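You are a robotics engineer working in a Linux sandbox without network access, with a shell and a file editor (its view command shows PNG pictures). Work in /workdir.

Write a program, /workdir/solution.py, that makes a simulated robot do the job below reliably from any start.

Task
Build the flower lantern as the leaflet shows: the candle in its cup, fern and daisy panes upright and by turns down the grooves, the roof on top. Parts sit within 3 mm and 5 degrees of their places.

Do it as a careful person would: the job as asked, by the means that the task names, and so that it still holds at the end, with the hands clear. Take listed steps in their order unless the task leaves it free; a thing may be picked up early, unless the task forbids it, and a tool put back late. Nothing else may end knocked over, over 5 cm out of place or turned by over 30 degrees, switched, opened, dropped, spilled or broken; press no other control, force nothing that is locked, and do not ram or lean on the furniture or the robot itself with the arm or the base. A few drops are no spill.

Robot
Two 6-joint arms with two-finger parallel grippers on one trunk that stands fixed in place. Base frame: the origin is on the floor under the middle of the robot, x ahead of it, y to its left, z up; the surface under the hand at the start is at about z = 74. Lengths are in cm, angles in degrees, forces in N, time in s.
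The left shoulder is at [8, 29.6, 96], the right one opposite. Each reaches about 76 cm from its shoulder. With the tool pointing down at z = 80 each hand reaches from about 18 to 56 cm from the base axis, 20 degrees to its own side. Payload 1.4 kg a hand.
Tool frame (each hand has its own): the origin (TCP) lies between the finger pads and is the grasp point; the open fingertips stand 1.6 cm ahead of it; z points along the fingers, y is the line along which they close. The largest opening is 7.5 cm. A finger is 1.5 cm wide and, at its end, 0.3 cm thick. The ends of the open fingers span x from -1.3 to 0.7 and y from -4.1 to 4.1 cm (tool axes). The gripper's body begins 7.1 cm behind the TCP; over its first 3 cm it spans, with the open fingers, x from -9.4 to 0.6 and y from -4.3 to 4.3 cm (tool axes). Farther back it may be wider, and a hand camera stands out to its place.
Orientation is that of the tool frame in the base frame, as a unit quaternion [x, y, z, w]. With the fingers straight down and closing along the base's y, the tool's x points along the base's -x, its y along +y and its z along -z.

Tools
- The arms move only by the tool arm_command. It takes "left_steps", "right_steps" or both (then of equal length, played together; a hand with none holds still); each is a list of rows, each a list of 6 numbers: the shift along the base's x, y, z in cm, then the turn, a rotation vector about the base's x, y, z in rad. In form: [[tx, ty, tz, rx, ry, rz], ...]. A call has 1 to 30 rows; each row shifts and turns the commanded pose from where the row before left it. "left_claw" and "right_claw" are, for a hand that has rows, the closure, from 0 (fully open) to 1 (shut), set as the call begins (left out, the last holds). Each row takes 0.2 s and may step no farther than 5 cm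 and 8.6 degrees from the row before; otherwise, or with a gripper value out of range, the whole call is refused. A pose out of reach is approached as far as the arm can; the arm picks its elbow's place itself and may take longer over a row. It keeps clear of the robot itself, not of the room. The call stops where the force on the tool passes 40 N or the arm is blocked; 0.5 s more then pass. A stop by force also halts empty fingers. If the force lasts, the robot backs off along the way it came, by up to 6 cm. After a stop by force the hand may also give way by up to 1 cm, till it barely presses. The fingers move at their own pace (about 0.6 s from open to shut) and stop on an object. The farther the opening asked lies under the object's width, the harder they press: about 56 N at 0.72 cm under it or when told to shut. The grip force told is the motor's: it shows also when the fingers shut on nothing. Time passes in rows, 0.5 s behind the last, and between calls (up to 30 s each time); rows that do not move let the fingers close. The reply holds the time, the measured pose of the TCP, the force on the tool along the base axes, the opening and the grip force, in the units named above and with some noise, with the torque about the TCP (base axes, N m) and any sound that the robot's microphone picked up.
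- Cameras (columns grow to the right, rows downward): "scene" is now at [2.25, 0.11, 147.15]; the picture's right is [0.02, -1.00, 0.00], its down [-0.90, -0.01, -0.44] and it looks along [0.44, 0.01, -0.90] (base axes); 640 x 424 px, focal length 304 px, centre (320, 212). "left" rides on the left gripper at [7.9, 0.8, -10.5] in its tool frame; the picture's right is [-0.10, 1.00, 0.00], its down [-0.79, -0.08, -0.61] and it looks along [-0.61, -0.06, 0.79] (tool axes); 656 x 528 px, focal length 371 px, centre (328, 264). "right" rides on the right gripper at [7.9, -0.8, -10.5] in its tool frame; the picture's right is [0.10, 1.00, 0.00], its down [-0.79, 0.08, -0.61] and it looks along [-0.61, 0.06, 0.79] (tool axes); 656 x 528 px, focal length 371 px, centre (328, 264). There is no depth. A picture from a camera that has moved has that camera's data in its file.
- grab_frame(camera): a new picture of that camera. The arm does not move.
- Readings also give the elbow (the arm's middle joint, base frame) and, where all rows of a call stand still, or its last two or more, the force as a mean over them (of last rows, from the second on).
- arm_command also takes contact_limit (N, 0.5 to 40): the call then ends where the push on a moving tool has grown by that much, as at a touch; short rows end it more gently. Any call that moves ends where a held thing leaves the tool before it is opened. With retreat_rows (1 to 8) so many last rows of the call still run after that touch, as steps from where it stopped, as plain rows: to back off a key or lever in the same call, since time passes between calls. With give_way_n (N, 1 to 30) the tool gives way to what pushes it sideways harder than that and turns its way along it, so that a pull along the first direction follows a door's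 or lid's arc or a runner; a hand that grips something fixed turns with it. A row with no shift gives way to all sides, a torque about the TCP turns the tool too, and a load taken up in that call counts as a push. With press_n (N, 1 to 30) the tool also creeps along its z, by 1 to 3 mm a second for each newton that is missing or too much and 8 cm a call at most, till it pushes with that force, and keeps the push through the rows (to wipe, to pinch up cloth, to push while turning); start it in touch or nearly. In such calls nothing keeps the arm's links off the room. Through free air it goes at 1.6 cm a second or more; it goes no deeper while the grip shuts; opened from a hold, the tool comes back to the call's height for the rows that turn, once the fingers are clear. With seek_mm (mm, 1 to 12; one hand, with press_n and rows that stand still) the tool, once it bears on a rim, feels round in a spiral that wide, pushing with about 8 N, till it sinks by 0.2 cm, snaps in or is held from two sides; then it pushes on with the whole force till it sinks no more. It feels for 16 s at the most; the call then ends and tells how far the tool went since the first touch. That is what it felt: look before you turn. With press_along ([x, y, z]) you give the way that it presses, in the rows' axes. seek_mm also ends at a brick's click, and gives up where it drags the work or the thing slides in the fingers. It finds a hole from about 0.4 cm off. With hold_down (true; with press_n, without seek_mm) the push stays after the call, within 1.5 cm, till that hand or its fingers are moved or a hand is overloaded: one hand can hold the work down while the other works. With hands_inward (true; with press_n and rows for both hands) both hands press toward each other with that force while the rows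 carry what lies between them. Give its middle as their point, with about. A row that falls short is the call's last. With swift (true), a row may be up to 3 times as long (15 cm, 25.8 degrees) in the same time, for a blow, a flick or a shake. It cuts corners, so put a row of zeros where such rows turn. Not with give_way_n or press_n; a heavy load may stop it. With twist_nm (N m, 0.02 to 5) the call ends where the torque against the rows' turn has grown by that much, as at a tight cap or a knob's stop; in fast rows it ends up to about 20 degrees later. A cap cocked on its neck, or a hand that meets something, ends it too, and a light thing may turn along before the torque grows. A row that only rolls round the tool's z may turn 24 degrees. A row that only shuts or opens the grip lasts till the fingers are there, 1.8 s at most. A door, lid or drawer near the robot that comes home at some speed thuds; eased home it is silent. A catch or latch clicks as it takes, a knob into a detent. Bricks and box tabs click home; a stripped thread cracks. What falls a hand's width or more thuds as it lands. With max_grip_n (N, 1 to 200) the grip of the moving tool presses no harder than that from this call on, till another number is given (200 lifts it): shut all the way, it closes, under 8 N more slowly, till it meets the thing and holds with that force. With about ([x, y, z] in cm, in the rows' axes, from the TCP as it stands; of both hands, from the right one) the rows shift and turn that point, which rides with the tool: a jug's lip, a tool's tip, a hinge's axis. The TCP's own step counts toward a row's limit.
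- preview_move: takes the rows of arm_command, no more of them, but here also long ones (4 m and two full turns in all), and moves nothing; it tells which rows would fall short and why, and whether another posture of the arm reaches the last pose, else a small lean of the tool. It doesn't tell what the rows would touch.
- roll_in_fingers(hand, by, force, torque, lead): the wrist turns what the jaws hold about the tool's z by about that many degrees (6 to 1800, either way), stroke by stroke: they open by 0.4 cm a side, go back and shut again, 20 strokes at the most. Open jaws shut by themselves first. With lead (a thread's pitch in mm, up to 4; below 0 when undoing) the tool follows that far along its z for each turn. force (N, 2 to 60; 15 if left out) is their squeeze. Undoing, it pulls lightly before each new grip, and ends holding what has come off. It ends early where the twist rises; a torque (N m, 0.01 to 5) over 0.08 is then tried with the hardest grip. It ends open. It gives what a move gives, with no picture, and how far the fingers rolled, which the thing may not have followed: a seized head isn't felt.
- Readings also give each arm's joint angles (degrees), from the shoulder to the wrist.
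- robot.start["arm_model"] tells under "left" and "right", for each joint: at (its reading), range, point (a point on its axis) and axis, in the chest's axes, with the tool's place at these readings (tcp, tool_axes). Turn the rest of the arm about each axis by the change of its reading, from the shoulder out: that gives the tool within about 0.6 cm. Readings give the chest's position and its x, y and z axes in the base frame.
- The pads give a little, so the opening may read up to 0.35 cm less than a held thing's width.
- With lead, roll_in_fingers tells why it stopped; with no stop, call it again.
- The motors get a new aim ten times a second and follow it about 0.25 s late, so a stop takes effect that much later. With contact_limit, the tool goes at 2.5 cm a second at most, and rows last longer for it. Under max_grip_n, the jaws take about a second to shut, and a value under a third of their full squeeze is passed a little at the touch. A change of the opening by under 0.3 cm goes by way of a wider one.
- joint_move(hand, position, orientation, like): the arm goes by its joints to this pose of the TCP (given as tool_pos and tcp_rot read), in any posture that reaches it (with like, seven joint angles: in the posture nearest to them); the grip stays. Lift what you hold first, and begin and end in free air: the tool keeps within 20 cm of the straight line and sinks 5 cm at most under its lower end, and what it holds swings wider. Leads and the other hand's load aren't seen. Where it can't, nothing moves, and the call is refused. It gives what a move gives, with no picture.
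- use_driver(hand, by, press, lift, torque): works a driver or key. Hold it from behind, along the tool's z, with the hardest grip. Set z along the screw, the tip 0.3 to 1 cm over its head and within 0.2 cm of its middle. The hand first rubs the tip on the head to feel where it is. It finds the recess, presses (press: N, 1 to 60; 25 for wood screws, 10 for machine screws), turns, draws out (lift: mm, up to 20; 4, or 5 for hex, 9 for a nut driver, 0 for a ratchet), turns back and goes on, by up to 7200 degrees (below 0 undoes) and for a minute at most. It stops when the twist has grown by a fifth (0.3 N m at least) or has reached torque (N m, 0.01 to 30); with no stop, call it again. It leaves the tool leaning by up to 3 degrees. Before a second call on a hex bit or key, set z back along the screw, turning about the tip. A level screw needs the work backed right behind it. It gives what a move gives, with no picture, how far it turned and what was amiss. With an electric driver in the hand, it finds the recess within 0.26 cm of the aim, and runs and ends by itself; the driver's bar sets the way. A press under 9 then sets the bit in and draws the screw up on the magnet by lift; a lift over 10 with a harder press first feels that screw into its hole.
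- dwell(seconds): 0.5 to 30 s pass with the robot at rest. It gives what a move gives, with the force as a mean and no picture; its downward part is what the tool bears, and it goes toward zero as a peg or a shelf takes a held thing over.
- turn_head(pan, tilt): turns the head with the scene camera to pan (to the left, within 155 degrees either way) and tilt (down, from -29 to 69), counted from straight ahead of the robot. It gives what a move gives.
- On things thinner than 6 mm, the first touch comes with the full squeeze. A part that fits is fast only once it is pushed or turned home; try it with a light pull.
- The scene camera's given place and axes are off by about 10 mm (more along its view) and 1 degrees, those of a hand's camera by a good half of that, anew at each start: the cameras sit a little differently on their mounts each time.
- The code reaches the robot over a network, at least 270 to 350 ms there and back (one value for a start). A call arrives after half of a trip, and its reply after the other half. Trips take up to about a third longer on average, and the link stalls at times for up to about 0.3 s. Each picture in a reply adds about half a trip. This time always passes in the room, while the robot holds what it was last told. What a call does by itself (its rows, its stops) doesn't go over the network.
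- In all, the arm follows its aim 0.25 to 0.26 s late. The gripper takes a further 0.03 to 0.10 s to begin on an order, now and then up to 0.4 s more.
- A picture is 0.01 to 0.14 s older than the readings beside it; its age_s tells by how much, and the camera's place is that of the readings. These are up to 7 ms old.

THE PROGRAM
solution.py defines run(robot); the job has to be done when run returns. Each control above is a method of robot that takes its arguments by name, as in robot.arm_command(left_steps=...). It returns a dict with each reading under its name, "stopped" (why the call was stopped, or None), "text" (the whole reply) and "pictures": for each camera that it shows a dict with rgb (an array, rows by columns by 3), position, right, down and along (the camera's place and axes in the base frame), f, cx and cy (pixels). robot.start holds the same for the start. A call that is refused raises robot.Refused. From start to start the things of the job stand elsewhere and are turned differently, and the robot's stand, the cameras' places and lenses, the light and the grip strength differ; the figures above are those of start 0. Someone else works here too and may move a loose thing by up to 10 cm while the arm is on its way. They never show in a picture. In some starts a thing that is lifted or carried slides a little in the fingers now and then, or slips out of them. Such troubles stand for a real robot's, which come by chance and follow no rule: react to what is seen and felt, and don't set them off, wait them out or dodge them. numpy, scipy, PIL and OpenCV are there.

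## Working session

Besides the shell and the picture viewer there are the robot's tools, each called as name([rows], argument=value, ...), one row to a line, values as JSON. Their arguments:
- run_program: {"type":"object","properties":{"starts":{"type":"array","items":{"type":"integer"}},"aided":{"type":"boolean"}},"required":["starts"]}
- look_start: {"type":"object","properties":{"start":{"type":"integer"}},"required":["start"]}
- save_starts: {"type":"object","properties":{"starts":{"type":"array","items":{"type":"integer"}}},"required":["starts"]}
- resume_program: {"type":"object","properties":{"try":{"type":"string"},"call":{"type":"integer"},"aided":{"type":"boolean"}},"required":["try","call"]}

Start 0 reads:
clock: 0.0
left_tool_pos: [31.38, 23.85, 97.58]
left_tcp_rot: [0.001, 1.0, -0.003, 0.002]
left_contact_force: [0.1, 0.2, 0.5]
left_moment: [0.02, 0.02, -0.02]
left_grip_width: 7.5
left_finger_force: 0.1
left_joint angles: [11.5, 6.7, 0.0, 98.4, 74.7, 89.7, 11.5]
left_elbow: [10.93, 28.85, 122.46]
right_tool_pos: [26.86, -4.1, 97.7]
right_tcp_rot: [-0.002, 1.0, 0.005, -0.001]
right_contact_force: [-0.2, 0.1, -0.7]
right_moment: [0.01, 0.01, 0.02]
right_grip_width: 7.5
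right_finger_force: 0.1
right_joint angles: [45.5, 19.6, 0.0, 82.3, 77.8, 89.5, 45.3]
right_elbow: [13.47, -22.37, 120.78]
chest position: [0.02, -0.01, 96.0]
chest axes: [[1.0, 0.0, 0.0], [0.0, 1.0, 0.0], [0.0, 0.0, 1.0]]
head pan, tilt: [0.9, 64.0]
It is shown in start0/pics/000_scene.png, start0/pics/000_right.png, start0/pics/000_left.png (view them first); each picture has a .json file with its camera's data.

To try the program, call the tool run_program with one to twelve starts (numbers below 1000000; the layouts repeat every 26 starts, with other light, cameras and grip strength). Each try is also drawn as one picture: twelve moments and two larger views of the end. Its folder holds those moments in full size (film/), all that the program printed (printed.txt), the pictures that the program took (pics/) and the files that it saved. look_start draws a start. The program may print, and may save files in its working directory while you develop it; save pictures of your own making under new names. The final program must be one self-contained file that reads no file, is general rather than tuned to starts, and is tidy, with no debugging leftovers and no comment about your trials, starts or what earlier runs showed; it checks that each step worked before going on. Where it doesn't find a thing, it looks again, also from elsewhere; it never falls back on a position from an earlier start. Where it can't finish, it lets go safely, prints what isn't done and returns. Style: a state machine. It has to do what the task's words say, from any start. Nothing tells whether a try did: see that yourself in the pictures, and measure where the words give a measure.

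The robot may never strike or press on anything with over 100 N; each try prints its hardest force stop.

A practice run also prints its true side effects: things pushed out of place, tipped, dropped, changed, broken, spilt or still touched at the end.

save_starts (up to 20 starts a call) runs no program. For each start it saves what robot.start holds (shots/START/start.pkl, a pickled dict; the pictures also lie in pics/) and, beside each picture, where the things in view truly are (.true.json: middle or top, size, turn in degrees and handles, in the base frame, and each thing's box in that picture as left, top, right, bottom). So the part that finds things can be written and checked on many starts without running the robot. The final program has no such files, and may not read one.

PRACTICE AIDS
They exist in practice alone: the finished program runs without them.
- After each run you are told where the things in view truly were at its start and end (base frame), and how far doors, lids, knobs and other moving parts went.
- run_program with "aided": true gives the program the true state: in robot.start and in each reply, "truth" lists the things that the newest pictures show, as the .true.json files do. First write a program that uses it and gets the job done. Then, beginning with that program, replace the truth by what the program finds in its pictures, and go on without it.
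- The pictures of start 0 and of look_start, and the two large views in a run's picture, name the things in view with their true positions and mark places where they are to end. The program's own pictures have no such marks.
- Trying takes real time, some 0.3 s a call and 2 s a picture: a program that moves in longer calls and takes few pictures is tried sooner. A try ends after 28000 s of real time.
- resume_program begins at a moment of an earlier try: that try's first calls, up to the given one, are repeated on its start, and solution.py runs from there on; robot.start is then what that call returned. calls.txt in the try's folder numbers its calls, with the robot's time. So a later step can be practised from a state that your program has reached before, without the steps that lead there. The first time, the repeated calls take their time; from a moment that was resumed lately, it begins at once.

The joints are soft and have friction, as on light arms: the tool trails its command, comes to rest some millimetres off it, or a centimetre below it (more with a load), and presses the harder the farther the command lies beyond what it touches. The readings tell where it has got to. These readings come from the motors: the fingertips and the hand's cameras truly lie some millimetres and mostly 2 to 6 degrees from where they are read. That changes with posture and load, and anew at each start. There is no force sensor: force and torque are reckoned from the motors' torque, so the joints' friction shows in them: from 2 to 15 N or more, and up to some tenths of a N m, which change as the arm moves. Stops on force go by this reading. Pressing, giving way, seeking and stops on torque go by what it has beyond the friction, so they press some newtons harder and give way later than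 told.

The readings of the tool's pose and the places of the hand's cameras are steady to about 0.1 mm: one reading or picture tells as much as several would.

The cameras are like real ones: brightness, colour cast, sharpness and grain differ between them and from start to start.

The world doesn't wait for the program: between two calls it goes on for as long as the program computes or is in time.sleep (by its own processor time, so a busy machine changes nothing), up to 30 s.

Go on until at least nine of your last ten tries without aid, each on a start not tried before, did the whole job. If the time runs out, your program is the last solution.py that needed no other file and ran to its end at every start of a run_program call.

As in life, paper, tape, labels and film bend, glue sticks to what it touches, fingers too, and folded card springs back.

```bash
cd /workdir; ls -laR . | head -50; for f in start0/pics/*.json; do echo $f; cat $f; echo; done; nproc; free -g; python3 -c "import numpy, scipy, cv2, PIL; print(numpy.__version__, scipy.__version__, cv2.__version__, PIL.__version__)"
```

```text
.:
total 16
drwxr-xr-x  4 agent agent 4096 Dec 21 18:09 .
drwxr-xr-x 22 root  root  4096 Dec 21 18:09 ..
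drwxr-xr-x  2 agent agent 4096 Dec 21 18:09 pics
drwxr-xr-x  3 agent agent 4096 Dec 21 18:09 start0

./pics:
total 8
drwxr-xr-x 2 agent agent 4096 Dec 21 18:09 .
drwxr-xr-x 4 agent agent 4096 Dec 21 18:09 ..

./start0:
total 12
drwxr-xr-x 3 agent agent 4096 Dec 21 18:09 .
drwxr-xr-x 4 agent agent 4096 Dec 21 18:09 ..
drwxr-xr-x 2 agent agent 4096 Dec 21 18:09 pics

./start0/pics:
total 1292
drwxr-xr-x 2 agent agent   4096 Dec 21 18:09 .
drwxr-xr-x 3 agent agent   4096 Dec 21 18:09 ..
-rw-r--r-- 1 agent agent    197 Jan  1  1970 000_left.json
-rw-r--r-- 1 agent agent 467580 Jan  1  1970 000_left.png
-rw-r--r-- 1 agent agent    193 Jan  1  1970 000_right.json
-rw-r--r-- 1 agent agent 442027 Jan  1  1970 000_right.png
-rw-r--r-- 1 agent agent    194 Jan  1  1970 000_scene.json
-rw-r--r-- 1 agent agent 387078 Jan  1  1970 000_scene.png
start0/pics/000_left.json
{"position": [23.43, 24.7, 108.02], "right": [0.0989, 0.9951, -0.0051], "down": [0.7852, -0.0749, 0.6146], "along": [0.6113, -0.0648, -0.7888], "f": 371.2, "cx": 328.0, "cy": 264.0, "age_s": 0.033}
start0/pics/000_right.json
{"position": [18.98, -5.09, 108.17], "right": [-0.101, 0.9949, 0.0105], "down": [0.7883, 0.0735, 0.6109], "along": [0.6069, 0.07, -0.7916], "f": 371.2, "cx": 328.0, "cy": 264.0, "age_s": 0.052}
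start0/pics/000_scene.json
{"position": [2.25, 0.11, 147.15], "right": [0.0162, -0.9999, 0.0], "down": [-0.8985, -0.0146, -0.4387], "along": [0.4387, 0.0071, -0.8986], "f": 304.4, "cx": 320.0, "cy": 212.0, "age_s": 0.032}
2
               total        used        free      shared  buff/cache   available
Mem:               3           0           3           0           0           3
Swap:              0           0           0
2.3.5 1.16.1 4.12.0 12.3.0
```

View /workdir/start0/pics/000_scene.png

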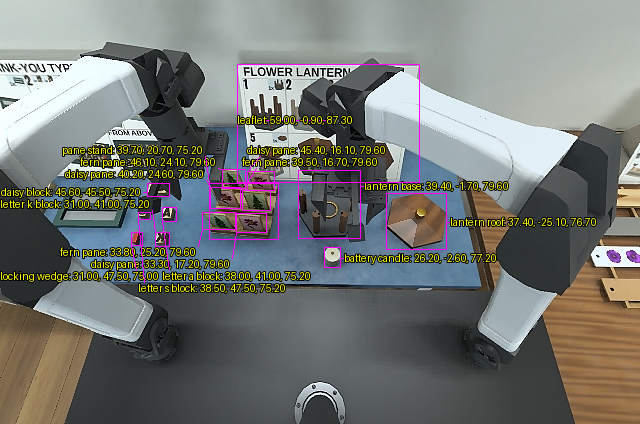

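View /workdir/start0/pics/000_right.png

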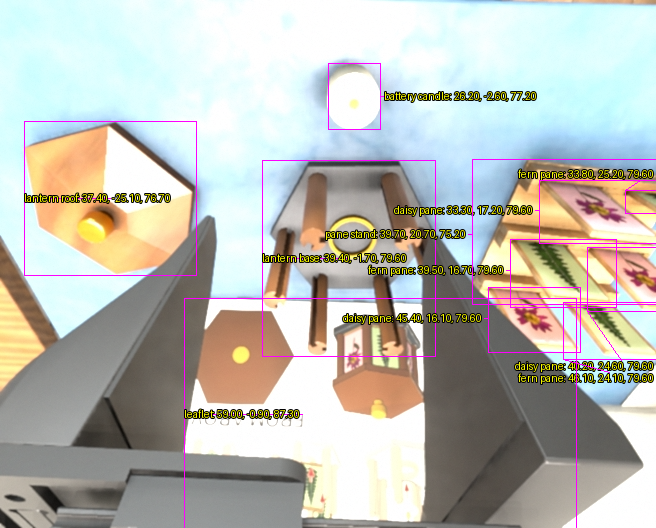

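View /workdir/start0/pics/000_left.png

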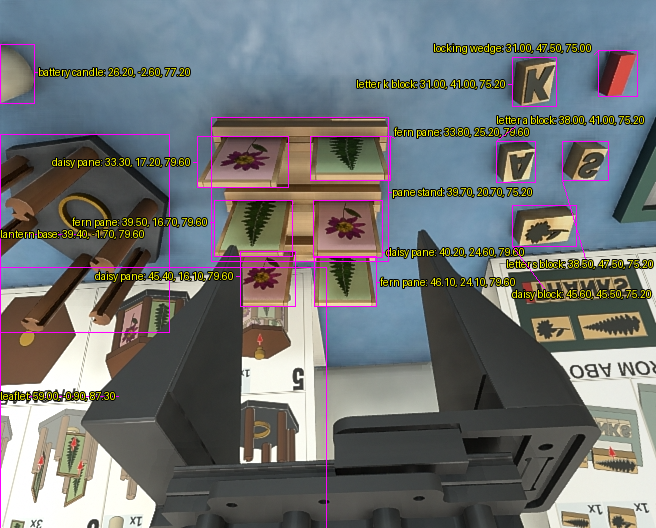

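save_starts(starts=[0,1,2,3,4,5,6,7,8,9,10,11,12])

```text
shots/0: start.pkl, pics/000_scene.true.json, pics/000_right.true.json, pics/000_left.true.json
shots/1: start.pkl, pics/000_scene.true.json, pics/000_right.true.json, pics/000_left.true.json
shots/2: start.pkl, pics/000_scene.true.json, pics/000_right.true.json, pics/000_left.true.json
shots/3: start.pkl, pics/000_scene.true.json, pics/000_right.true.json, pics/000_left.true.json
shots/4: start.pkl, pics/000_scene.true.json, pics/000_right.true.json, pics/000_left.true.json
shots/5: start.pkl, pics/000_scene.true.json, pics/000_right.true.json, pics/000_left.true.json
shots/6: start.pkl, pics/000_scene.true.json, pics/000_right.true.json, pics/000_left.true.json
shots/7: start.pkl, pics/000_scene.true.json, pics/000_right.true.json, pics/000_left.true.json
shots/8: start.pkl, pics/000_scene.true.json, pics/000_right.true.json, pics/000_left.true.json
shots/9: start.pkl, pics/000_scene.true.json, pics/000_right.true.json, pics/000_left.true.json
shots/10: start.pkl, pics/000_scene.true.json, pics/000_right.true.json, pics/000_left.true.json
shots/11: start.pkl, pics/000_scene.true.json, pics/000_right.true.json, pics/000_left.true.json
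shots/12: start.pkl, pics/000_scene.true.json, pics/000_right.true.json, pics/000_left.true.json
```

look_start(start=1)

```text
clock: 0.0
left_tool_pos: [31.96, 23.21, 97.66]
left_tcp_rot: [0.001, 1.0, 0.003, 0.002]
left_contact_force: [0.2, -0.5, 0.7]
left_moment: [-0.02, 0.01, 0.01]
left_grip_width: 7.51
left_finger_force: 0.0
left_joint angles: [12.8, 8.4, 0.0, 96.3, 75.1, 90.3, 12.6]
left_elbow: [11.82, 28.8, 122.12]
right_tool_pos: [26.16, -7.96, 97.68]
right_tcp_rot: [-0.002, 1.0, 0.0, 0.003]
right_contact_force: [-0.9, -0.9, 0.1]
right_moment: [0.02, -0.02, 0.02]
right_grip_width: 7.49
right_finger_force: 0.1
right_joint angles: [42.0, 12.5, 0.0, 91.4, 75.9, 90.2, 41.8]
right_elbow: [11.58, -25.07, 121.68]
chest position: [-0.0, 0.01, 95.99]
chest axes: [[1.0, 0.0, 0.0], [0.0, 1.0, 0.0], [0.0, 0.0, 1.0]]
pictures: runs/002_start1/pics/000_scene.png, runs/002_start1/pics/000_right.png, runs/002_start1/pics/000_left.png
```

save_starts(starts=[13,14,15,16,17,18,19,20,21,22,23,24,25])

```text
shots/13: start.pkl, pics/000_scene.true.json, pics/000_right.true.json, pics/000_left.true.json
shots/14: start.pkl, pics/000_scene.true.json, pics/000_right.true.json, pics/000_left.true.json
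shots/15: start.pkl, pics/000_scene.true.json, pics/000_right.true.json, pics/000_left.true.json
shots/16: start.pkl, pics/000_scene.true.json, pics/000_right.true.json, pics/000_left.true.json
shots/17: start.pkl, pics/000_scene.true.json, pics/000_right.true.json, pics/000_left.true.json
shots/18: start.pkl, pics/000_scene.true.json, pics/000_right.true.json, pics/000_left.true.json
shots/19: start.pkl, pics/000_scene.true.json, pics/000_right.true.json, pics/000_left.true.json
shots/20: start.pkl, pics/000_scene.true.json, pics/000_right.true.json, pics/000_left.true.json
shots/21: start.pkl, pics/000_scene.true.json, pics/000_right.true.json, pics/000_left.true.json
shots/22: start.pkl, pics/000_scene.true.json, pics/000_right.true.json, pics/000_left.true.json
shots/23: start.pkl, pics/000_scene.true.json, pics/000_right.true.json, pics/000_left.true.json
shots/24: start.pkl, pics/000_scene.true.json, pics/000_right.true.json, pics/000_left.true.json
shots/25: start.pkl, pics/000_scene.true.json, pics/000_right.true.json, pics/000_left.true.json
```

```bash
cd /workdir; ls -R shots/0 runs; python3 -c "
import pickle,json
s=pickle.load(open('shots/0/start.pkl','rb'))
for k,v in s.items():
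    if k=='pictures':
        for c,p in v.items(): print(c,{a:(b.shape if hasattr(b,'shape') else b) for a,b in p.items()})
    else: print(k,v)
"; cat shots/0/pics/000_scene.true.json
```

```text
runs:
002_start1

runs/002_start1:
pics

runs/002_start1/pics:
000_left.json
000_left.png
000_right.json
000_right.png
000_scene.json
000_scene.png

shots/0:
pics
start.pkl

shots/0/pics:
000_left.json
000_left.png
000_left.true.json
000_right.json
000_right.png
000_right.true.json
000_scene.json
000_scene.png
000_scene.true.json
stopped None
text clock: 0.0
left_tool_pos: [31.38, 23.85, 97.58]
left_tcp_rot: [0.001, 1.0, -0.003, 0.002]
left_contact_force: [0.1, 0.2, 0.5]
left_moment: [0.02, 0.02, -0.02]
left_grip_width: 7.5
left_finger_force: 0.1
left_joint angles: [11.5, 6.7, 0.0, 98.4, 74.7, 89.7, 11.5]
left_elbow: [10.93, 28.85, 122.46]
right_tool_pos: [26.86, -4.1, 97.7]
right_tcp_rot: [-0.002, 1.0, 0.005, -0.001]
right_contact_force: [-0.2, 0.1, -0.7]
right_moment: [0.01, 0.01, 0.02]
right_grip_width: 7.5
right_finger_force: 0.1
right_joint angles: [45.5, 19.6, 0.0, 82.3, 77.8, 89.5, 45.3]
right_elbow: [13.47, -22.37, 120.78]
chest position: [0.02, -0.01, 96.0]
chest axes: [[1.0, 0.0, 0.0], [0.0, 1.0, 0.0], [0.0, 0.0, 1.0]]
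head pan, tilt: [0.9, 64.0]
clock 0.0
left_tool_pos [31.38, 23.85, 97.58]
left_tcp_rot [0.001, 1.0, -0.003, 0.002]
left_contact_force [0.1, 0.2, 0.5]
left_moment [0.02, 0.02, -0.02]
left_grip_width 7.5
left_finger_force 0.1
left_joint angles [11.5, 6.7, 0.0, 98.4, 74.7, 89.7, 11.5]
left_elbow [10.93, 28.85, 122.46]
right_tool_pos [26.86, -4.1, 97.7]
right_tcp_rot [-0.002, 1.0, 0.005, -0.001]
right_contact_force [-0.2, 0.1, -0.7]
right_moment [0.01, 0.01, 0.02]
right_grip_width 7.5
right_finger_force 0.1
right_joint angles [45.5, 19.6, 0.0, 82.3, 77.8, 89.5, 45.3]
right_elbow [13.47, -22.37, 120.78]
chest position [0.02, -0.01, 96.0]
chest axes [[1.0, 0.0, 0.0], [0.0, 1.0, 0.0], [0.0, 0.0, 1.0]]
head pan, tilt [0.9, 64.0]
scene {'position': (3,), 'right': (3,), 'down': (3,), 'along': (3,), 'f': 304.4, 'cx': 320.0, 'cy': 212.0, 'age_s': 0.032, 'rgb': (424, 640, 3)}
right {'position': (3,), 'right': (3,), 'down': (3,), 'along': (3,), 'f': 371.2, 'cx': 328.0, 'cy': 264.0, 'age_s': 0.052, 'rgb': (528, 656, 3)}
left {'position': (3,), 'right': (3,), 'down': (3,), 'along': (3,), 'f': 371.2, 'cx': 328.0, 'cy': 264.0, 'age_s': 0.033, 'rgb': (528, 656, 3)}
arm_model {'left': {'at': [11.52, 6.73, 0.0, 98.4, 74.66, 89.72, 11.46], 'range': [[-148.0, 173.0], [-88.0, 118.0], [0.0, 0.0], [2.0, 175.0], [-88.0, 88.0], [2.0, 178.0], [-118.0, 118.0]], 'point': [[6.0, 30.0, -4.09], [7.96, 29.6, 0.0], [7.96, 29.6, 0.0], [10.99, 28.98, 26.22], [35.7, 23.95, 25.62], [39.6, 23.15, 18.23], [35.74, 23.92, 14.69]], 'axis': [[0.0, 0.0, -1.0], [0.1997, 0.9799, 0.0], [0.0, 0.0, 0.0], [0.1997, 0.9799, 0.0], [0.1997, 0.9799, 0.0], [0.9799, -0.1997, 0.0037], [-0.0027, 0.0055, 1.0]], 'slides': [False, False, False, False, False, False, False], 'tcp': [31.37, 23.86, 1.58], 'tool_axes': [[-1.0, 0.001, -0.0027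], [0.001, 1.0, -0.0055], [0.0027, -0.0055, -1.0]]}, 'right': {'at': [45.52, 19.57, 0.0, 82.26, 77.83, 89.49, 45.27], 'range': [[-148.0, 173.0], [-88.0, 118.0], [0.0, 0.0], [2.0, 175.0], [-88.0, 88.0], [2.0, 178.0], [-118.0, 118.0]], 'point': [[6.0, -30.0, -4.09], [7.4, -28.57, 0.0], [7.4, -28.57, 0.0], [13.6, -22.26, 24.88], [31.26, -4.28, 25.73], [34.06, -1.43, 18.35], [31.29, -4.21, 14.8]], 'axis': [[0.0, 0.0, 1.0], [-0.7134, 0.7007, 0.0], [0.0, 0.0, 0.0], [-0.7134, 0.7007, 0.0], [-0.7134, 0.7007, 0.0], [-0.7007, -0.7134, -0.006], [-0.0021, 0.0105, -0.9999]], 'slides': [False, False, False, False, False, False, False], 'tcp': [26.86, -4.09, 1.71], 'tool_axes': [[-1.0, -0.0043, 0.002], [-0.0043, 0.9999, 0.0105], [-0.0021, 0.0105, -0.9999]]}}
{"time_s": 0.0, "things": [{"name": "lantern base", "centre": [39.4, -1.7, 79.6], "size": [16.6, 14.4, 11.3], "yaw": -88.0, "tilt": 0, "foot_top_z": [74.0, 85.3], "box": [298, 170, 360, 238]}, {"name": "battery candle", "centre": [26.2, -2.6, 77.2], "size": [3.8, 3.8, 6.4], "yaw": -22.0, "tilt": 0, "foot_top_z": [74.0, 80.4], "box": [324, 247, 340, 267]}, {"name": "fern pane", "centre": [33.8, 25.2, 79.6], "size": [5.6, 0.4, 10.0], "yaw": -95.0, "tilt": 2, "foot_top_z": [74.6, 84.6], "box": [202, 212, 235, 229]}, {"name": "daisy pane", "centre": [33.3, 17.2, 79.6], "size": [5.6, 0.4, 10.0], "yaw": -95.0, "tilt": 2, "foot_top_z": [74.6, 84.6], "box": [236, 213, 266, 232]}, {"name": "fern pane", "centre": [39.5, 16.7, 79.6], "size": [5.6, 0.4, 10.0], "yaw": -95.0, "tilt": 2, "foot_top_z": [74.6, 84.6], "box": [242, 190, 270, 210]}, {"name": "daisy pane", "centre": [40.2, 24.6, 79.6], "size": [5.6, 0.4, 10.0], "yaw": -95.0, "tilt": 2, "foot_top_z": [74.6, 84.6], "box": [210, 187, 240, 208]}, {"name": "fern pane", "centre": [46.1, 24.1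, 79.6], "size": [5.6, 0.4, 10.0], "yaw": -95.0, "tilt": 2, "foot_top_z": [74.6, 84.6], "box": [222, 169, 245, 188]}, {"name": "daisy pane", "centre": [45.4, 16.1, 79.6], "size": [5.6, 0.4, 10.0], "yaw": -95.0, "tilt": 2, "foot_top_z": [74.6, 84.6], "box": [247, 171, 274, 190]}, {"name": "lantern roof", "centre": [37.4, -25.1, 76.7], "size": [16.7, 14.4, 5.4], "yaw": -75.0, "tilt": 0, "foot_top_z": [74.0, 79.4], "box": [386, 193, 446, 249]}, {"name": "pane stand", "centre": [39.7, 20.7, 75.2], "size": [15.2, 14.8, 2.4], "yaw": -95.0, "tilt": 0, "foot_top_z": [74.0, 76.4], "box": [209, 183, 278, 239]}, {"name": "letter k block", "centre": [31.0, 41.0, 75.2], "size": [2.2, 3.0, 2.3], "yaw": -85.0, "tilt": 0, "foot_top_z": [74.0, 76.3], "box": [155, 232, 169, 246]}, {"name": "letter a block", "centre": [38.0, 41.0, 75.2], "size": [2.4, 3.0, 2.3], "yaw": -87.0, "tilt": 0, "foot_top_z": [74.0, 76.3], "box": [162, 207, 176, 221]}, {"name": "locking wedge", "centre": [31.0, 47.5, 75.0], "size": [1.2, 3.0, 2.1], "yaw": -90.0, "tilt": 0, "foot_top_z": [74.0, 76.0], "box": [131, 232, 142, 245]}, {"name": "letter s block", "centre": [38.5, 47.5, 75.2], "size": [2.0, 3.0, 2.3], "yaw": -95.0, "tilt": 0, "foot_top_z": [74.0, 76.3], "box": [138, 212, 150, 219]}, {"name": "daisy block", "centre": [45.6, 45.5, 75.2], "size": [5.0, 3.2, 2.3], "yaw": -88.0, "tilt": 0, "foot_top_z": [74.0, 76.3], "box": [147, 183, 169, 196]}, {"name": "leaflet", "centre": [59.0, -0.9, 87.3], "size": [42.0, 19.3, 26.5], "yaw": -90.0, "tilt": 0, "foot_top_z": [74.0, 100.5], "box": [237, 64, 419, 182]}]}
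```

```bash
cd /workdir; python3 -c "
import json,glob
from PIL import Image
for s in range(26):
    th={}
    T=json.load(open(f'shots/{s}/pics/000_scene.true.json'))['things']
    print('---',s)
    print('  '+' | '.join(f\"{t['name']} {t['centre']} y{t['yaw']:.0f}\" for t in T if t['name'] in('lantern base','battery candle','lantern roof','pane stand','leaflet')))
    print('  '+' | '.join(f\"{t['name'][0]} {t['centre']} y{t['yaw']:.0f} t{t['tilt']}\" for t in T if 'pane' in t['name'] and 'stand' not in t['name']))
    print('  ',[t['name'] for t in T if not any(k in t['name'] for k in ('pane','lantern','candle','leaflet'))])
for k in range(3):
    ims=[Image.open(f'shots/{s}/pics/000_scene.png') for s in range(k*9,min(26,k*9+9))]
    W=Image.new('RGB',(640*3,424*3))
    for i,im in enumerate(ims): W.paste(im,(640*(i%3),424*(i//3)))
    W.save(f'/tmp/sheet{k}.png')
"
```

```text
--- 0
  lantern base [39.4, -1.7, 79.6] y-88 | battery candle [26.2, -2.6, 77.2] y-22 | lantern roof [37.4, -25.1, 76.7] y-75 | pane stand [39.7, 20.7, 75.2] y-95 | leaflet [59.0, -0.9, 87.3] y-90
  f [33.8, 25.2, 79.6] y-95 t2 | d [33.3, 17.2, 79.6] y-95 t2 | f [39.5, 16.7, 79.6] y-95 t2 | d [40.2, 24.6, 79.6] y-95 t2 | f [46.1, 24.1, 79.6] y-95 t2 | d [45.4, 16.1, 79.6] y-95 t2
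   ['letter k block', 'letter a block', 'locking wedge', 'letter s block', 'daisy block']
--- 1
  lantern base [38.9, -0.2, 79.6] y169 | battery candle [27.9, -14.5, 77.2] y106 | lantern roof [40.7, -21.6, 76.7] y95 | pane stand [34.4, 21.4, 75.2] y-98 | leaflet [59.7, 3.0, 87.3] y-90
  f [28.7, 26.2, 79.6] y-98 t2 | d [27.9, 18.3, 79.6] y-98 t2 | f [34.0, 17.4, 79.6] y-98 t2 | d [35.2, 25.3, 79.6] y-98 t2 | f [41.0, 24.5, 79.6] y-98 t2 | d [39.9, 16.5, 79.6] y-98 t2
   ['letter k block', 'letter a block', 'letter s block', 'daisy block']
--- 2
  lantern base [43.0, 2.9, 79.6] y-85 | battery candle [29.5, -8.1, 77.2] y93 | lantern roof [40.5, -21.5, 76.7] y-76 | pane stand [42.8, 23.2, 75.2] y-72 | leaflet [64.7, 3.0, 87.3] y-90
  f [35.5, 25.0, 79.6] y-72 t2 | d [38.3, 17.5, 79.6] y-72 t2 | f [44.2, 19.5, 79.6] y-72 t2 | d [41.7, 27.0, 79.6] y-72 t2 | f [47.3, 28.9, 79.6] y-72 t2 | d [49.8, 21.3, 79.6] y-72 t2
   ['letter k block', 'letter a block', 'letter s block', 'daisy block']
--- 3
  lantern base [38.0, 8.6, 79.6] y-90 | battery candle [23.1, 11.4, 77.2] y-86 | lantern roof [40.2, -15.1, 76.7] y-97 | leaflet [59.7, 8.0, 87.3] y-90 | pane stand [38.5, 31.2, 75.2] y-110
  f [34.0, 37.1, 79.6] y-110 t2 | d [31.5, 29.5, 79.6] y-110 t2 | f [37.3, 27.4, 79.6] y-110 t2 | d [40.0, 34.9, 79.6] y-110 t2 | f [45.6, 32.8, 79.6] y-110 t2 | d [42.8, 25.3, 79.6] y-110 t2
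   ['letter k block', 'locking wedge', 'letter a block', 'letter s block', 'daisy block']
--- 4
  lantern base [36.2, 7.7, 79.6] y-90 | battery candle [24.1, -4.3, 77.2] y134 | lantern roof [33.8, -17.7, 76.7] y-90 | pane stand [31.5, 28.5, 75.2] y-123 | leaflet [54.7, 8.0, 87.3] y-90
  f [28.4, 35.3, 79.6] y-123 t2 | d [24.2, 28.5, 79.6] y-123 t2 | f [29.4, 25.1, 79.6] y-123 t2 | d [33.8, 31.7, 79.6] y-123 t2 | f [38.7, 28.5, 79.6] y-123 t2 | d [34.3, 21.8, 79.6] y-123 t2
   ['letter k block', 'letter a block', 'locking wedge', 'letter s block', 'daisy block']
--- 5
  lantern base [35.3, -10.6, 79.6] y-174 | battery candle [32.8, -25.7, 77.2] y-21 | lantern roof [33.9, -37.4, 76.7] y0 | leaflet [59.7, 52.0, 87.3] y-90
  f [31.6, 15.0, 79.6] y-92 t2 | d [31.6, 7.0, 79.6] y-92 t2 | f [37.8, 6.8, 79.6] y-92 t2 | d [38.1, 14.8, 79.6] y-92 t2 | f [44.0, 14.6, 79.6] y-92 t2 | d [43.7, 6.6, 79.6] y-92 t2
   ['locking wedge', 'letter s block', 'letter k block', 'type chase', 'letter a block', 'daisy block']
--- 6
  lantern base [38.6, 7.8, 79.6] y-112 | battery candle [30.6, -15.4, 77.2] y-125 | lantern roof [43.4, -17.0, 76.7] y-89 | pane stand [43.3, 31.4, 75.2] y-83 | leaflet [64.1, 6.5, 87.3] y-90
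  f [36.5, 34.6, 79.6] y-83 t2 | d [37.8, 26.7, 79.6] y-83 t2 | f [44.0, 27.5, 79.6] y-83 t2 | d [43.0, 35.4, 79.6] y-83 t2 | f [48.8, 36.2, 79.6] y-83 t2 | d [49.9, 28.2, 79.6] y-83 t2
   ['letter k block', 'letter a block', 'locking wedge', 'letter s block', 'daisy block']
--- 7
  lantern base [44.1, -3.5, 79.6] y-84 | battery candle [31.8, -17.5, 77.2] y-7 | lantern roof [43.8, -24.8, 76.7] y-92 | pane stand [40.4, 21.6, 75.2] y-61 | leaflet [64.6, 1.0, 87.3] y-90
  f [33.0, 22.1, 79.6] y-61 t2 | d [37.1, 15.2, 79.6] y-61 t2 | f [42.5, 18.2, 79.6] y-61 t2 | d [38.6, 25.2, 79.6] y-61 t2 | f [43.8, 28.0, 79.6] y-61 t2 | d [47.7, 21.0, 79.6] y-61 t2
   ['letter k block', 'letter a block', 'locking wedge', 'letter s block', 'daisy block']
--- 8
  lantern base [44.0, 3.2, 79.6] y-94 | battery candle [30.5, -1.4, 77.2] y12 | lantern roof [45.8, -17.5, 76.7] y-92 | pane stand [42.5, 21.8, 75.2] y-93 | leaflet [65.0, -4.3, 87.3] y-91
  f [36.4, 26.1, 79.6] y-93 t2 | d [36.2, 18.1, 79.6] y-93 t2 | f [42.4, 17.8, 79.6] y-93 t2 | d [42.9, 25.7, 79.6] y-93 t2 | f [48.8, 25.4, 79.6] y-93 t2 | d [48.3, 17.4, 79.6] y-93 t2
   ['letter k block', 'letter a block', 'locking wedge', 'letter s block', 'daisy block']
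--- 9
  lantern base [38.9, -6.7, 79.6] y-97 | battery candle [25.5, -19.9, 77.2] y119 | lantern roof [40.5, -27.5, 76.7] y-90 | leaflet [59.7, -7.0, 87.3] y-90
  f [33.3, 20.9, 79.6] y-84 t2 | d [34.4, 13.0, 79.6] y-84 t2 | f [40.5, 13.6, 79.6] y-84 t2 | d [39.7, 21.6, 79.6] y-84 t2 | f [45.6, 22.1, 79.6] y-84 t2 | d [46.4, 14.2, 79.6] y-84 t2
   ['locking wedge', 'letter k block', 'letter s block', 'letter a block', 'type chase', 'daisy block']
--- 10
  lantern base [47.3, 6.4, 79.6] y-91 | battery candle [35.0, -4.1, 77.2] y14 | lantern roof [47.9, -14.1, 76.7] y-87 | pane stand [40.7, 30.3, 75.2] y-93
  f [34.5, 34.6, 79.6] y-93 t2 | d [34.4, 26.6, 79.6] y-93 t2 | f [40.6, 26.3, 79.6] y-93 t2 | d [41.0, 34.3, 79.6] y-93 t2 | f [46.9, 34.0, 79.6] y-93 t2 | d [46.5, 26.0, 79.6] y-93 t2
   ['letter k block', 'locking wedge', 'letter a block', 'letter s block', 'daisy block', 'type chase']
--- 11
  lantern base [34.9, 8.9, 79.6] y-93 | battery candle [22.5, 7.0, 77.2] y109 | lantern roof [26.1, -13.4, 76.7] y-100 | pane stand [28.7, 30.9, 75.2] y-51 | leaflet [54.9, 7.1, 87.3] y-89
  f [21.3, 30.1, 79.6] y-51 t2 | d [26.5, 24.0, 79.6] y-51 t2 | f [31.3, 27.9, 79.6] y-51 t2 | d [26.3, 34.1, 79.6] y-51 t2 | f [31.0, 37.8, 79.6] y-51 t2 | d [36.0, 31.6, 79.6] y-51 t2
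   ['letter a block', 'letter k block', 'letter s block', 'daisy block', 'type chase']
--- 12
  lantern base [38.9, -4.8, 79.6] y-104 | battery candle [24.9, -12.0, 77.2] y-134 | lantern roof [36.4, -25.7, 76.7] y-89 | leaflet [59.7, -2.0, 87.3] y-90
  f [28.7, 26.3, 79.6] y-94 t2 | d [28.4, 18.3, 79.6] y-94 t2 | f [34.6, 17.9, 79.6] y-94 t2 | d [35.1, 25.9, 79.6] y-94 t2 | f [41.0, 25.5, 79.6] y-94 t2 | d [40.5, 17.5, 79.6] y-94 t2
   ['locking wedge', 'letter k block', 'letter s block', 'letter a block', 'type chase', 'daisy block']
--- 13
  lantern base [48.1, -3.3, 79.6] y-92 | battery candle [34.4, -0.9, 77.2] y-10 | lantern roof [45.7, -25.2, 76.7] y-93 | pane stand [42.6, 18.6, 75.2] y-86
  f [36.0, 22.1, 79.6] y-86 t2 | d [36.9, 14.1, 79.6] y-86 t2 | f [43.1, 14.6, 79.6] y-86 t2 | d [42.5, 22.6, 79.6] y-86 t2 | f [48.4, 23.0, 79.6] y-86 t2 | d [49.0, 15.0, 79.6] y-86 t2
   ['locking wedge', 'letter k block', 'letter s block', 'letter a block', 'type chase', 'daisy block']
--- 14
  lantern base [35.4, -8.3, 79.6] y-92 | battery candle [24.1, -24.2, 77.2] y50 | lantern roof [35.5, -27.5, 76.7] y-90 | pane stand [29.5, 10.3, 75.2] y-82 | leaflet [54.7, -7.0, 87.3] y-90
  f [22.7, 13.4, 79.6] y-82 t2 | d [24.0, 5.5, 79.6] y-82 t2 | f [30.2, 6.4, 79.6] y-82 t2 | d [29.1, 14.3, 79.6] y-82 t2 | f [34.9, 15.1, 79.6] y-82 t2 | d [36.0, 7.2, 79.6] y-82 t2
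   ['letter a block', 'letter k block', 'daisy block', 'letter s block', 'locking wedge']
--- 15
  lantern base [35.3, -7.2, 79.6] y-83 | battery candle [20.5, -28.4, 77.2] y144 | lantern roof [34.9, -34.3, 76.7] y179 | pane stand [28.8, 15.6, 75.2] y-74 | leaflet [54.7, -7.0, 87.3] y-90
  f [21.6, 17.8, 79.6] y-74 t2 | d [24.0, 10.1, 79.6] y-74 t2 | f [30.0, 11.8, 79.6] y-74 t2 | d [27.9, 19.5, 79.6] y-74 t2 | f [33.6, 21.1, 79.6] y-74 t2 | d [35.7, 13.4, 79.6] y-74 t2
   ['letter a block', 'letter k block', 'daisy block', 'letter s block', 'locking wedge']
--- 16
  lantern base [33.9, 2.2, 79.6] y100 | battery candle [24.5, -13.7, 77.2] y-100 | lantern roof [40.5, -17.5, 76.7] y-90 | pane stand [36.1, 26.5, 75.2] y-105 | leaflet [59.7, 3.0, 87.3] y-90
  f [31.0, 32.1, 79.6] y-105 t2 | d [29.2, 24.3, 79.6] y-105 t2 | f [35.1, 22.6, 79.6] y-105 t2 | d [37.3, 30.3, 79.6] y-105 t2 | f [43.0, 28.8, 79.6] y-105 t2 | d [40.8, 21.1, 79.6] y-105 t2
   ['letter k block', 'letter a block', 'locking wedge', 'letter s block', 'daisy block']
--- 17
  lantern base [37.7, 4.1, 79.6] y96 | battery candle [28.8, -13.4, 77.2] y-51 | lantern roof [40.5, -17.5, 76.7] y-90 | pane stand [38.0, 27.8, 75.2] y-79 | leaflet [59.2, 4.6, 87.3] y-91
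  f [31.0, 30.4, 79.6] y-79 t2 | d [32.8, 22.6, 79.6] y-79 t2 | f [38.9, 23.9, 79.6] y-79 t2 | d [37.3, 31.7, 79.6] y-79 t2 | f [43.1, 32.9, 79.6] y-79 t2 | d [44.7, 25.0, 79.6] y-79 t2
   ['letter k block', 'letter a block', 'locking wedge', 'letter s block', 'daisy block']
--- 18
  lantern base [37.4, -4.6, 79.6] y5 | battery candle [27.9, -26.7, 77.2] y-29 | lantern roof [39.7, -26.3, 76.7] y-89 | pane stand [32.5, 12.9, 75.2] y-93 | leaflet [59.7, -7.0, 87.3] y-90
  f [26.4, 17.2, 79.6] y-93 t2 | d [26.3, 9.2, 79.6] y-93 t2 | f [32.5, 8.9, 79.6] y-93 t2 | d [32.8, 16.9, 79.6] y-93 t2 | f [38.8, 16.6, 79.6] y-93 t2 | d [38.4, 8.7, 79.6] y-93 t2
   ['letter k block', 'letter a block', 'locking wedge', 'letter s block', 'daisy block']
--- 19
  lantern base [28.4, -12.2, 79.6] y175 | battery candle [20.5, -25.6, 77.2] y-57 | lantern roof [34.6, -30.4, 76.7] y-88 | pane stand [30.4, 7.1, 75.2] y-96 | leaflet [54.7, -12.4, 87.3] y-90
  f [24.6, 11.7, 79.6] y-96 t2 | d [24.0, 3.8, 79.6] y-96 t2 | f [30.1, 3.1, 79.6] y-96 t2 | d [31.0, 11.0, 79.6] y-96 t2 | f [36.9, 10.4, 79.6] y-96 t2 | d [36.0, 2.4, 79.6] y-96 t2
   ['letter k block', 'letter a block', 'locking wedge', 'letter s block', 'daisy block']
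--- 20
  lantern base [47.6, -2.2, 79.6] y164 | battery candle [36.4, -18.8, 77.2] y-156 | lantern roof [48.3, -21.8, 76.7] y-92 | pane stand [48.5, 21.8, 75.2] y-75
  f [41.3, 24.1, 79.6] y-75 t2 | d [43.6, 16.4, 79.6] y-75 t2 | f [49.6, 18.0, 79.6] y-75 t2 | d [47.6, 25.7, 79.6] y-75 t2 | f [53.3, 27.2, 79.6] y-75 t2 | d [55.4, 19.5, 79.6] y-75 t2
   ['locking wedge', 'letter k block', 'letter s block', 'letter a block', 'type chase', 'daisy block']
--- 21
  lantern base [35.6, 7.8, 79.6] y91 | battery candle [25.5, -8.6, 77.2] y-101 | lantern roof [39.1, -13.7, 76.7] y-85 | pane stand [35.0, 27.5, 75.2] y-72 | leaflet [59.7, 8.0, 87.3] y-90
  f [27.7, 29.3, 79.6] y-72 t2 | d [30.4, 21.8, 79.6] y-72 t2 | f [36.3, 23.7, 79.6] y-72 t2 | d [33.9, 31.3, 79.6] y-72 t2 | f [39.5, 33.1, 79.6] y-72 t2 | d [42.0, 25.5, 79.6] y-72 t2
   ['letter k block', 'letter a block', 'locking wedge', 'letter s block', 'daisy block']
--- 22
  lantern base [40.1, -3.5, 79.6] y-84 | battery candle [33.7, -23.6, 77.2] y-4 | lantern roof [45.5, -22.5, 76.7] y-90 | pane stand [35.3, 16.9, 75.2] y-84 | leaflet [64.7, -2.0, 87.3] y-90
  f [28.6, 20.3, 79.6] y-84 t2 | d [29.7, 12.4, 79.6] y-84 t2 | f [35.9, 13.0, 79.6] y-84 t2 | d [35.1, 20.9, 79.6] y-84 t2 | f [41.0, 21.5, 79.6] y-84 t2 | d [41.8, 13.5, 79.6] y-84 t2
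   ['letter k block', 'letter a block', 'locking wedge', 'letter s block', 'daisy block']
--- 23
  lantern base [45.8, -4.9, 79.6] y-39 | battery candle [49.4, -21.0, 77.2] y135 | lantern roof [63.3, -14.9, 76.7] y-46 | pane stand [34.6, 11.7, 75.2] y-44 | leaflet [64.1, 13.7, 87.3] y-46 | leaflet [19.6, 57.7, 87.3] y-45
  f [27.3, 10.0, 79.6] y-44 t2 | d [33.2, 4.6, 79.6] y-44 t2 | f [37.6, 9.1, 79.6] y-44 t2 | d [31.8, 14.6, 79.6] y-44 t2 | f [35.9, 18.9, 79.6] y-44 t2 | d [41.7, 13.3, 79.6] y-44 t2
   ['letter a block', 'daisy block', 'type chase']
--- 24
  lantern base [40.5, 7.2, 79.6] y-88 | battery candle [25.3, 0.7, 77.2] y-72 | lantern roof [39.1, -12.5, 76.7] y-95 | pane stand [39.6, 29.0, 75.2] y-94 | leaflet [59.6, 9.4, 87.3] y-90
  f [33.6, 33.5, 79.6] y-94 t2 | d [33.3, 25.5, 79.6] y-94 t2 | f [39.5, 25.0, 79.6] y-94 t2 | d [40.0, 33.0, 79.6] y-94 t2 | f [45.9, 32.6, 79.6] y-94 t2 | d [45.4, 24.6, 79.6] y-94 t2
   ['letter k block', 'letter a block', 'locking wedge', 'letter s block', 'daisy block']
--- 25
  lantern base [40.6, -7.1, 79.6] y-89 | battery candle [28.2, -9.3, 77.2] y-93 | lantern roof [38.1, -28.2, 76.7] y-28 | pane stand [30.6, 14.5, 75.2] y-87 | leaflet [59.7, -7.0, 87.3] y-90
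  f [24.0, 18.2, 79.6] y-87 t2 | d [24.7, 10.2, 79.6] y-87 t2 | f [30.9, 10.5, 79.6] y-87 t2 | d [30.5, 18.5, 79.6] y-87 t2 | f [36.4, 18.7, 79.6] y-87 t2 | d [36.8, 10.8, 79.6] y-87 t2
   ['letter k block', 'letter a block', 'locking wedge', 'letter s block', 'daisy block']
```

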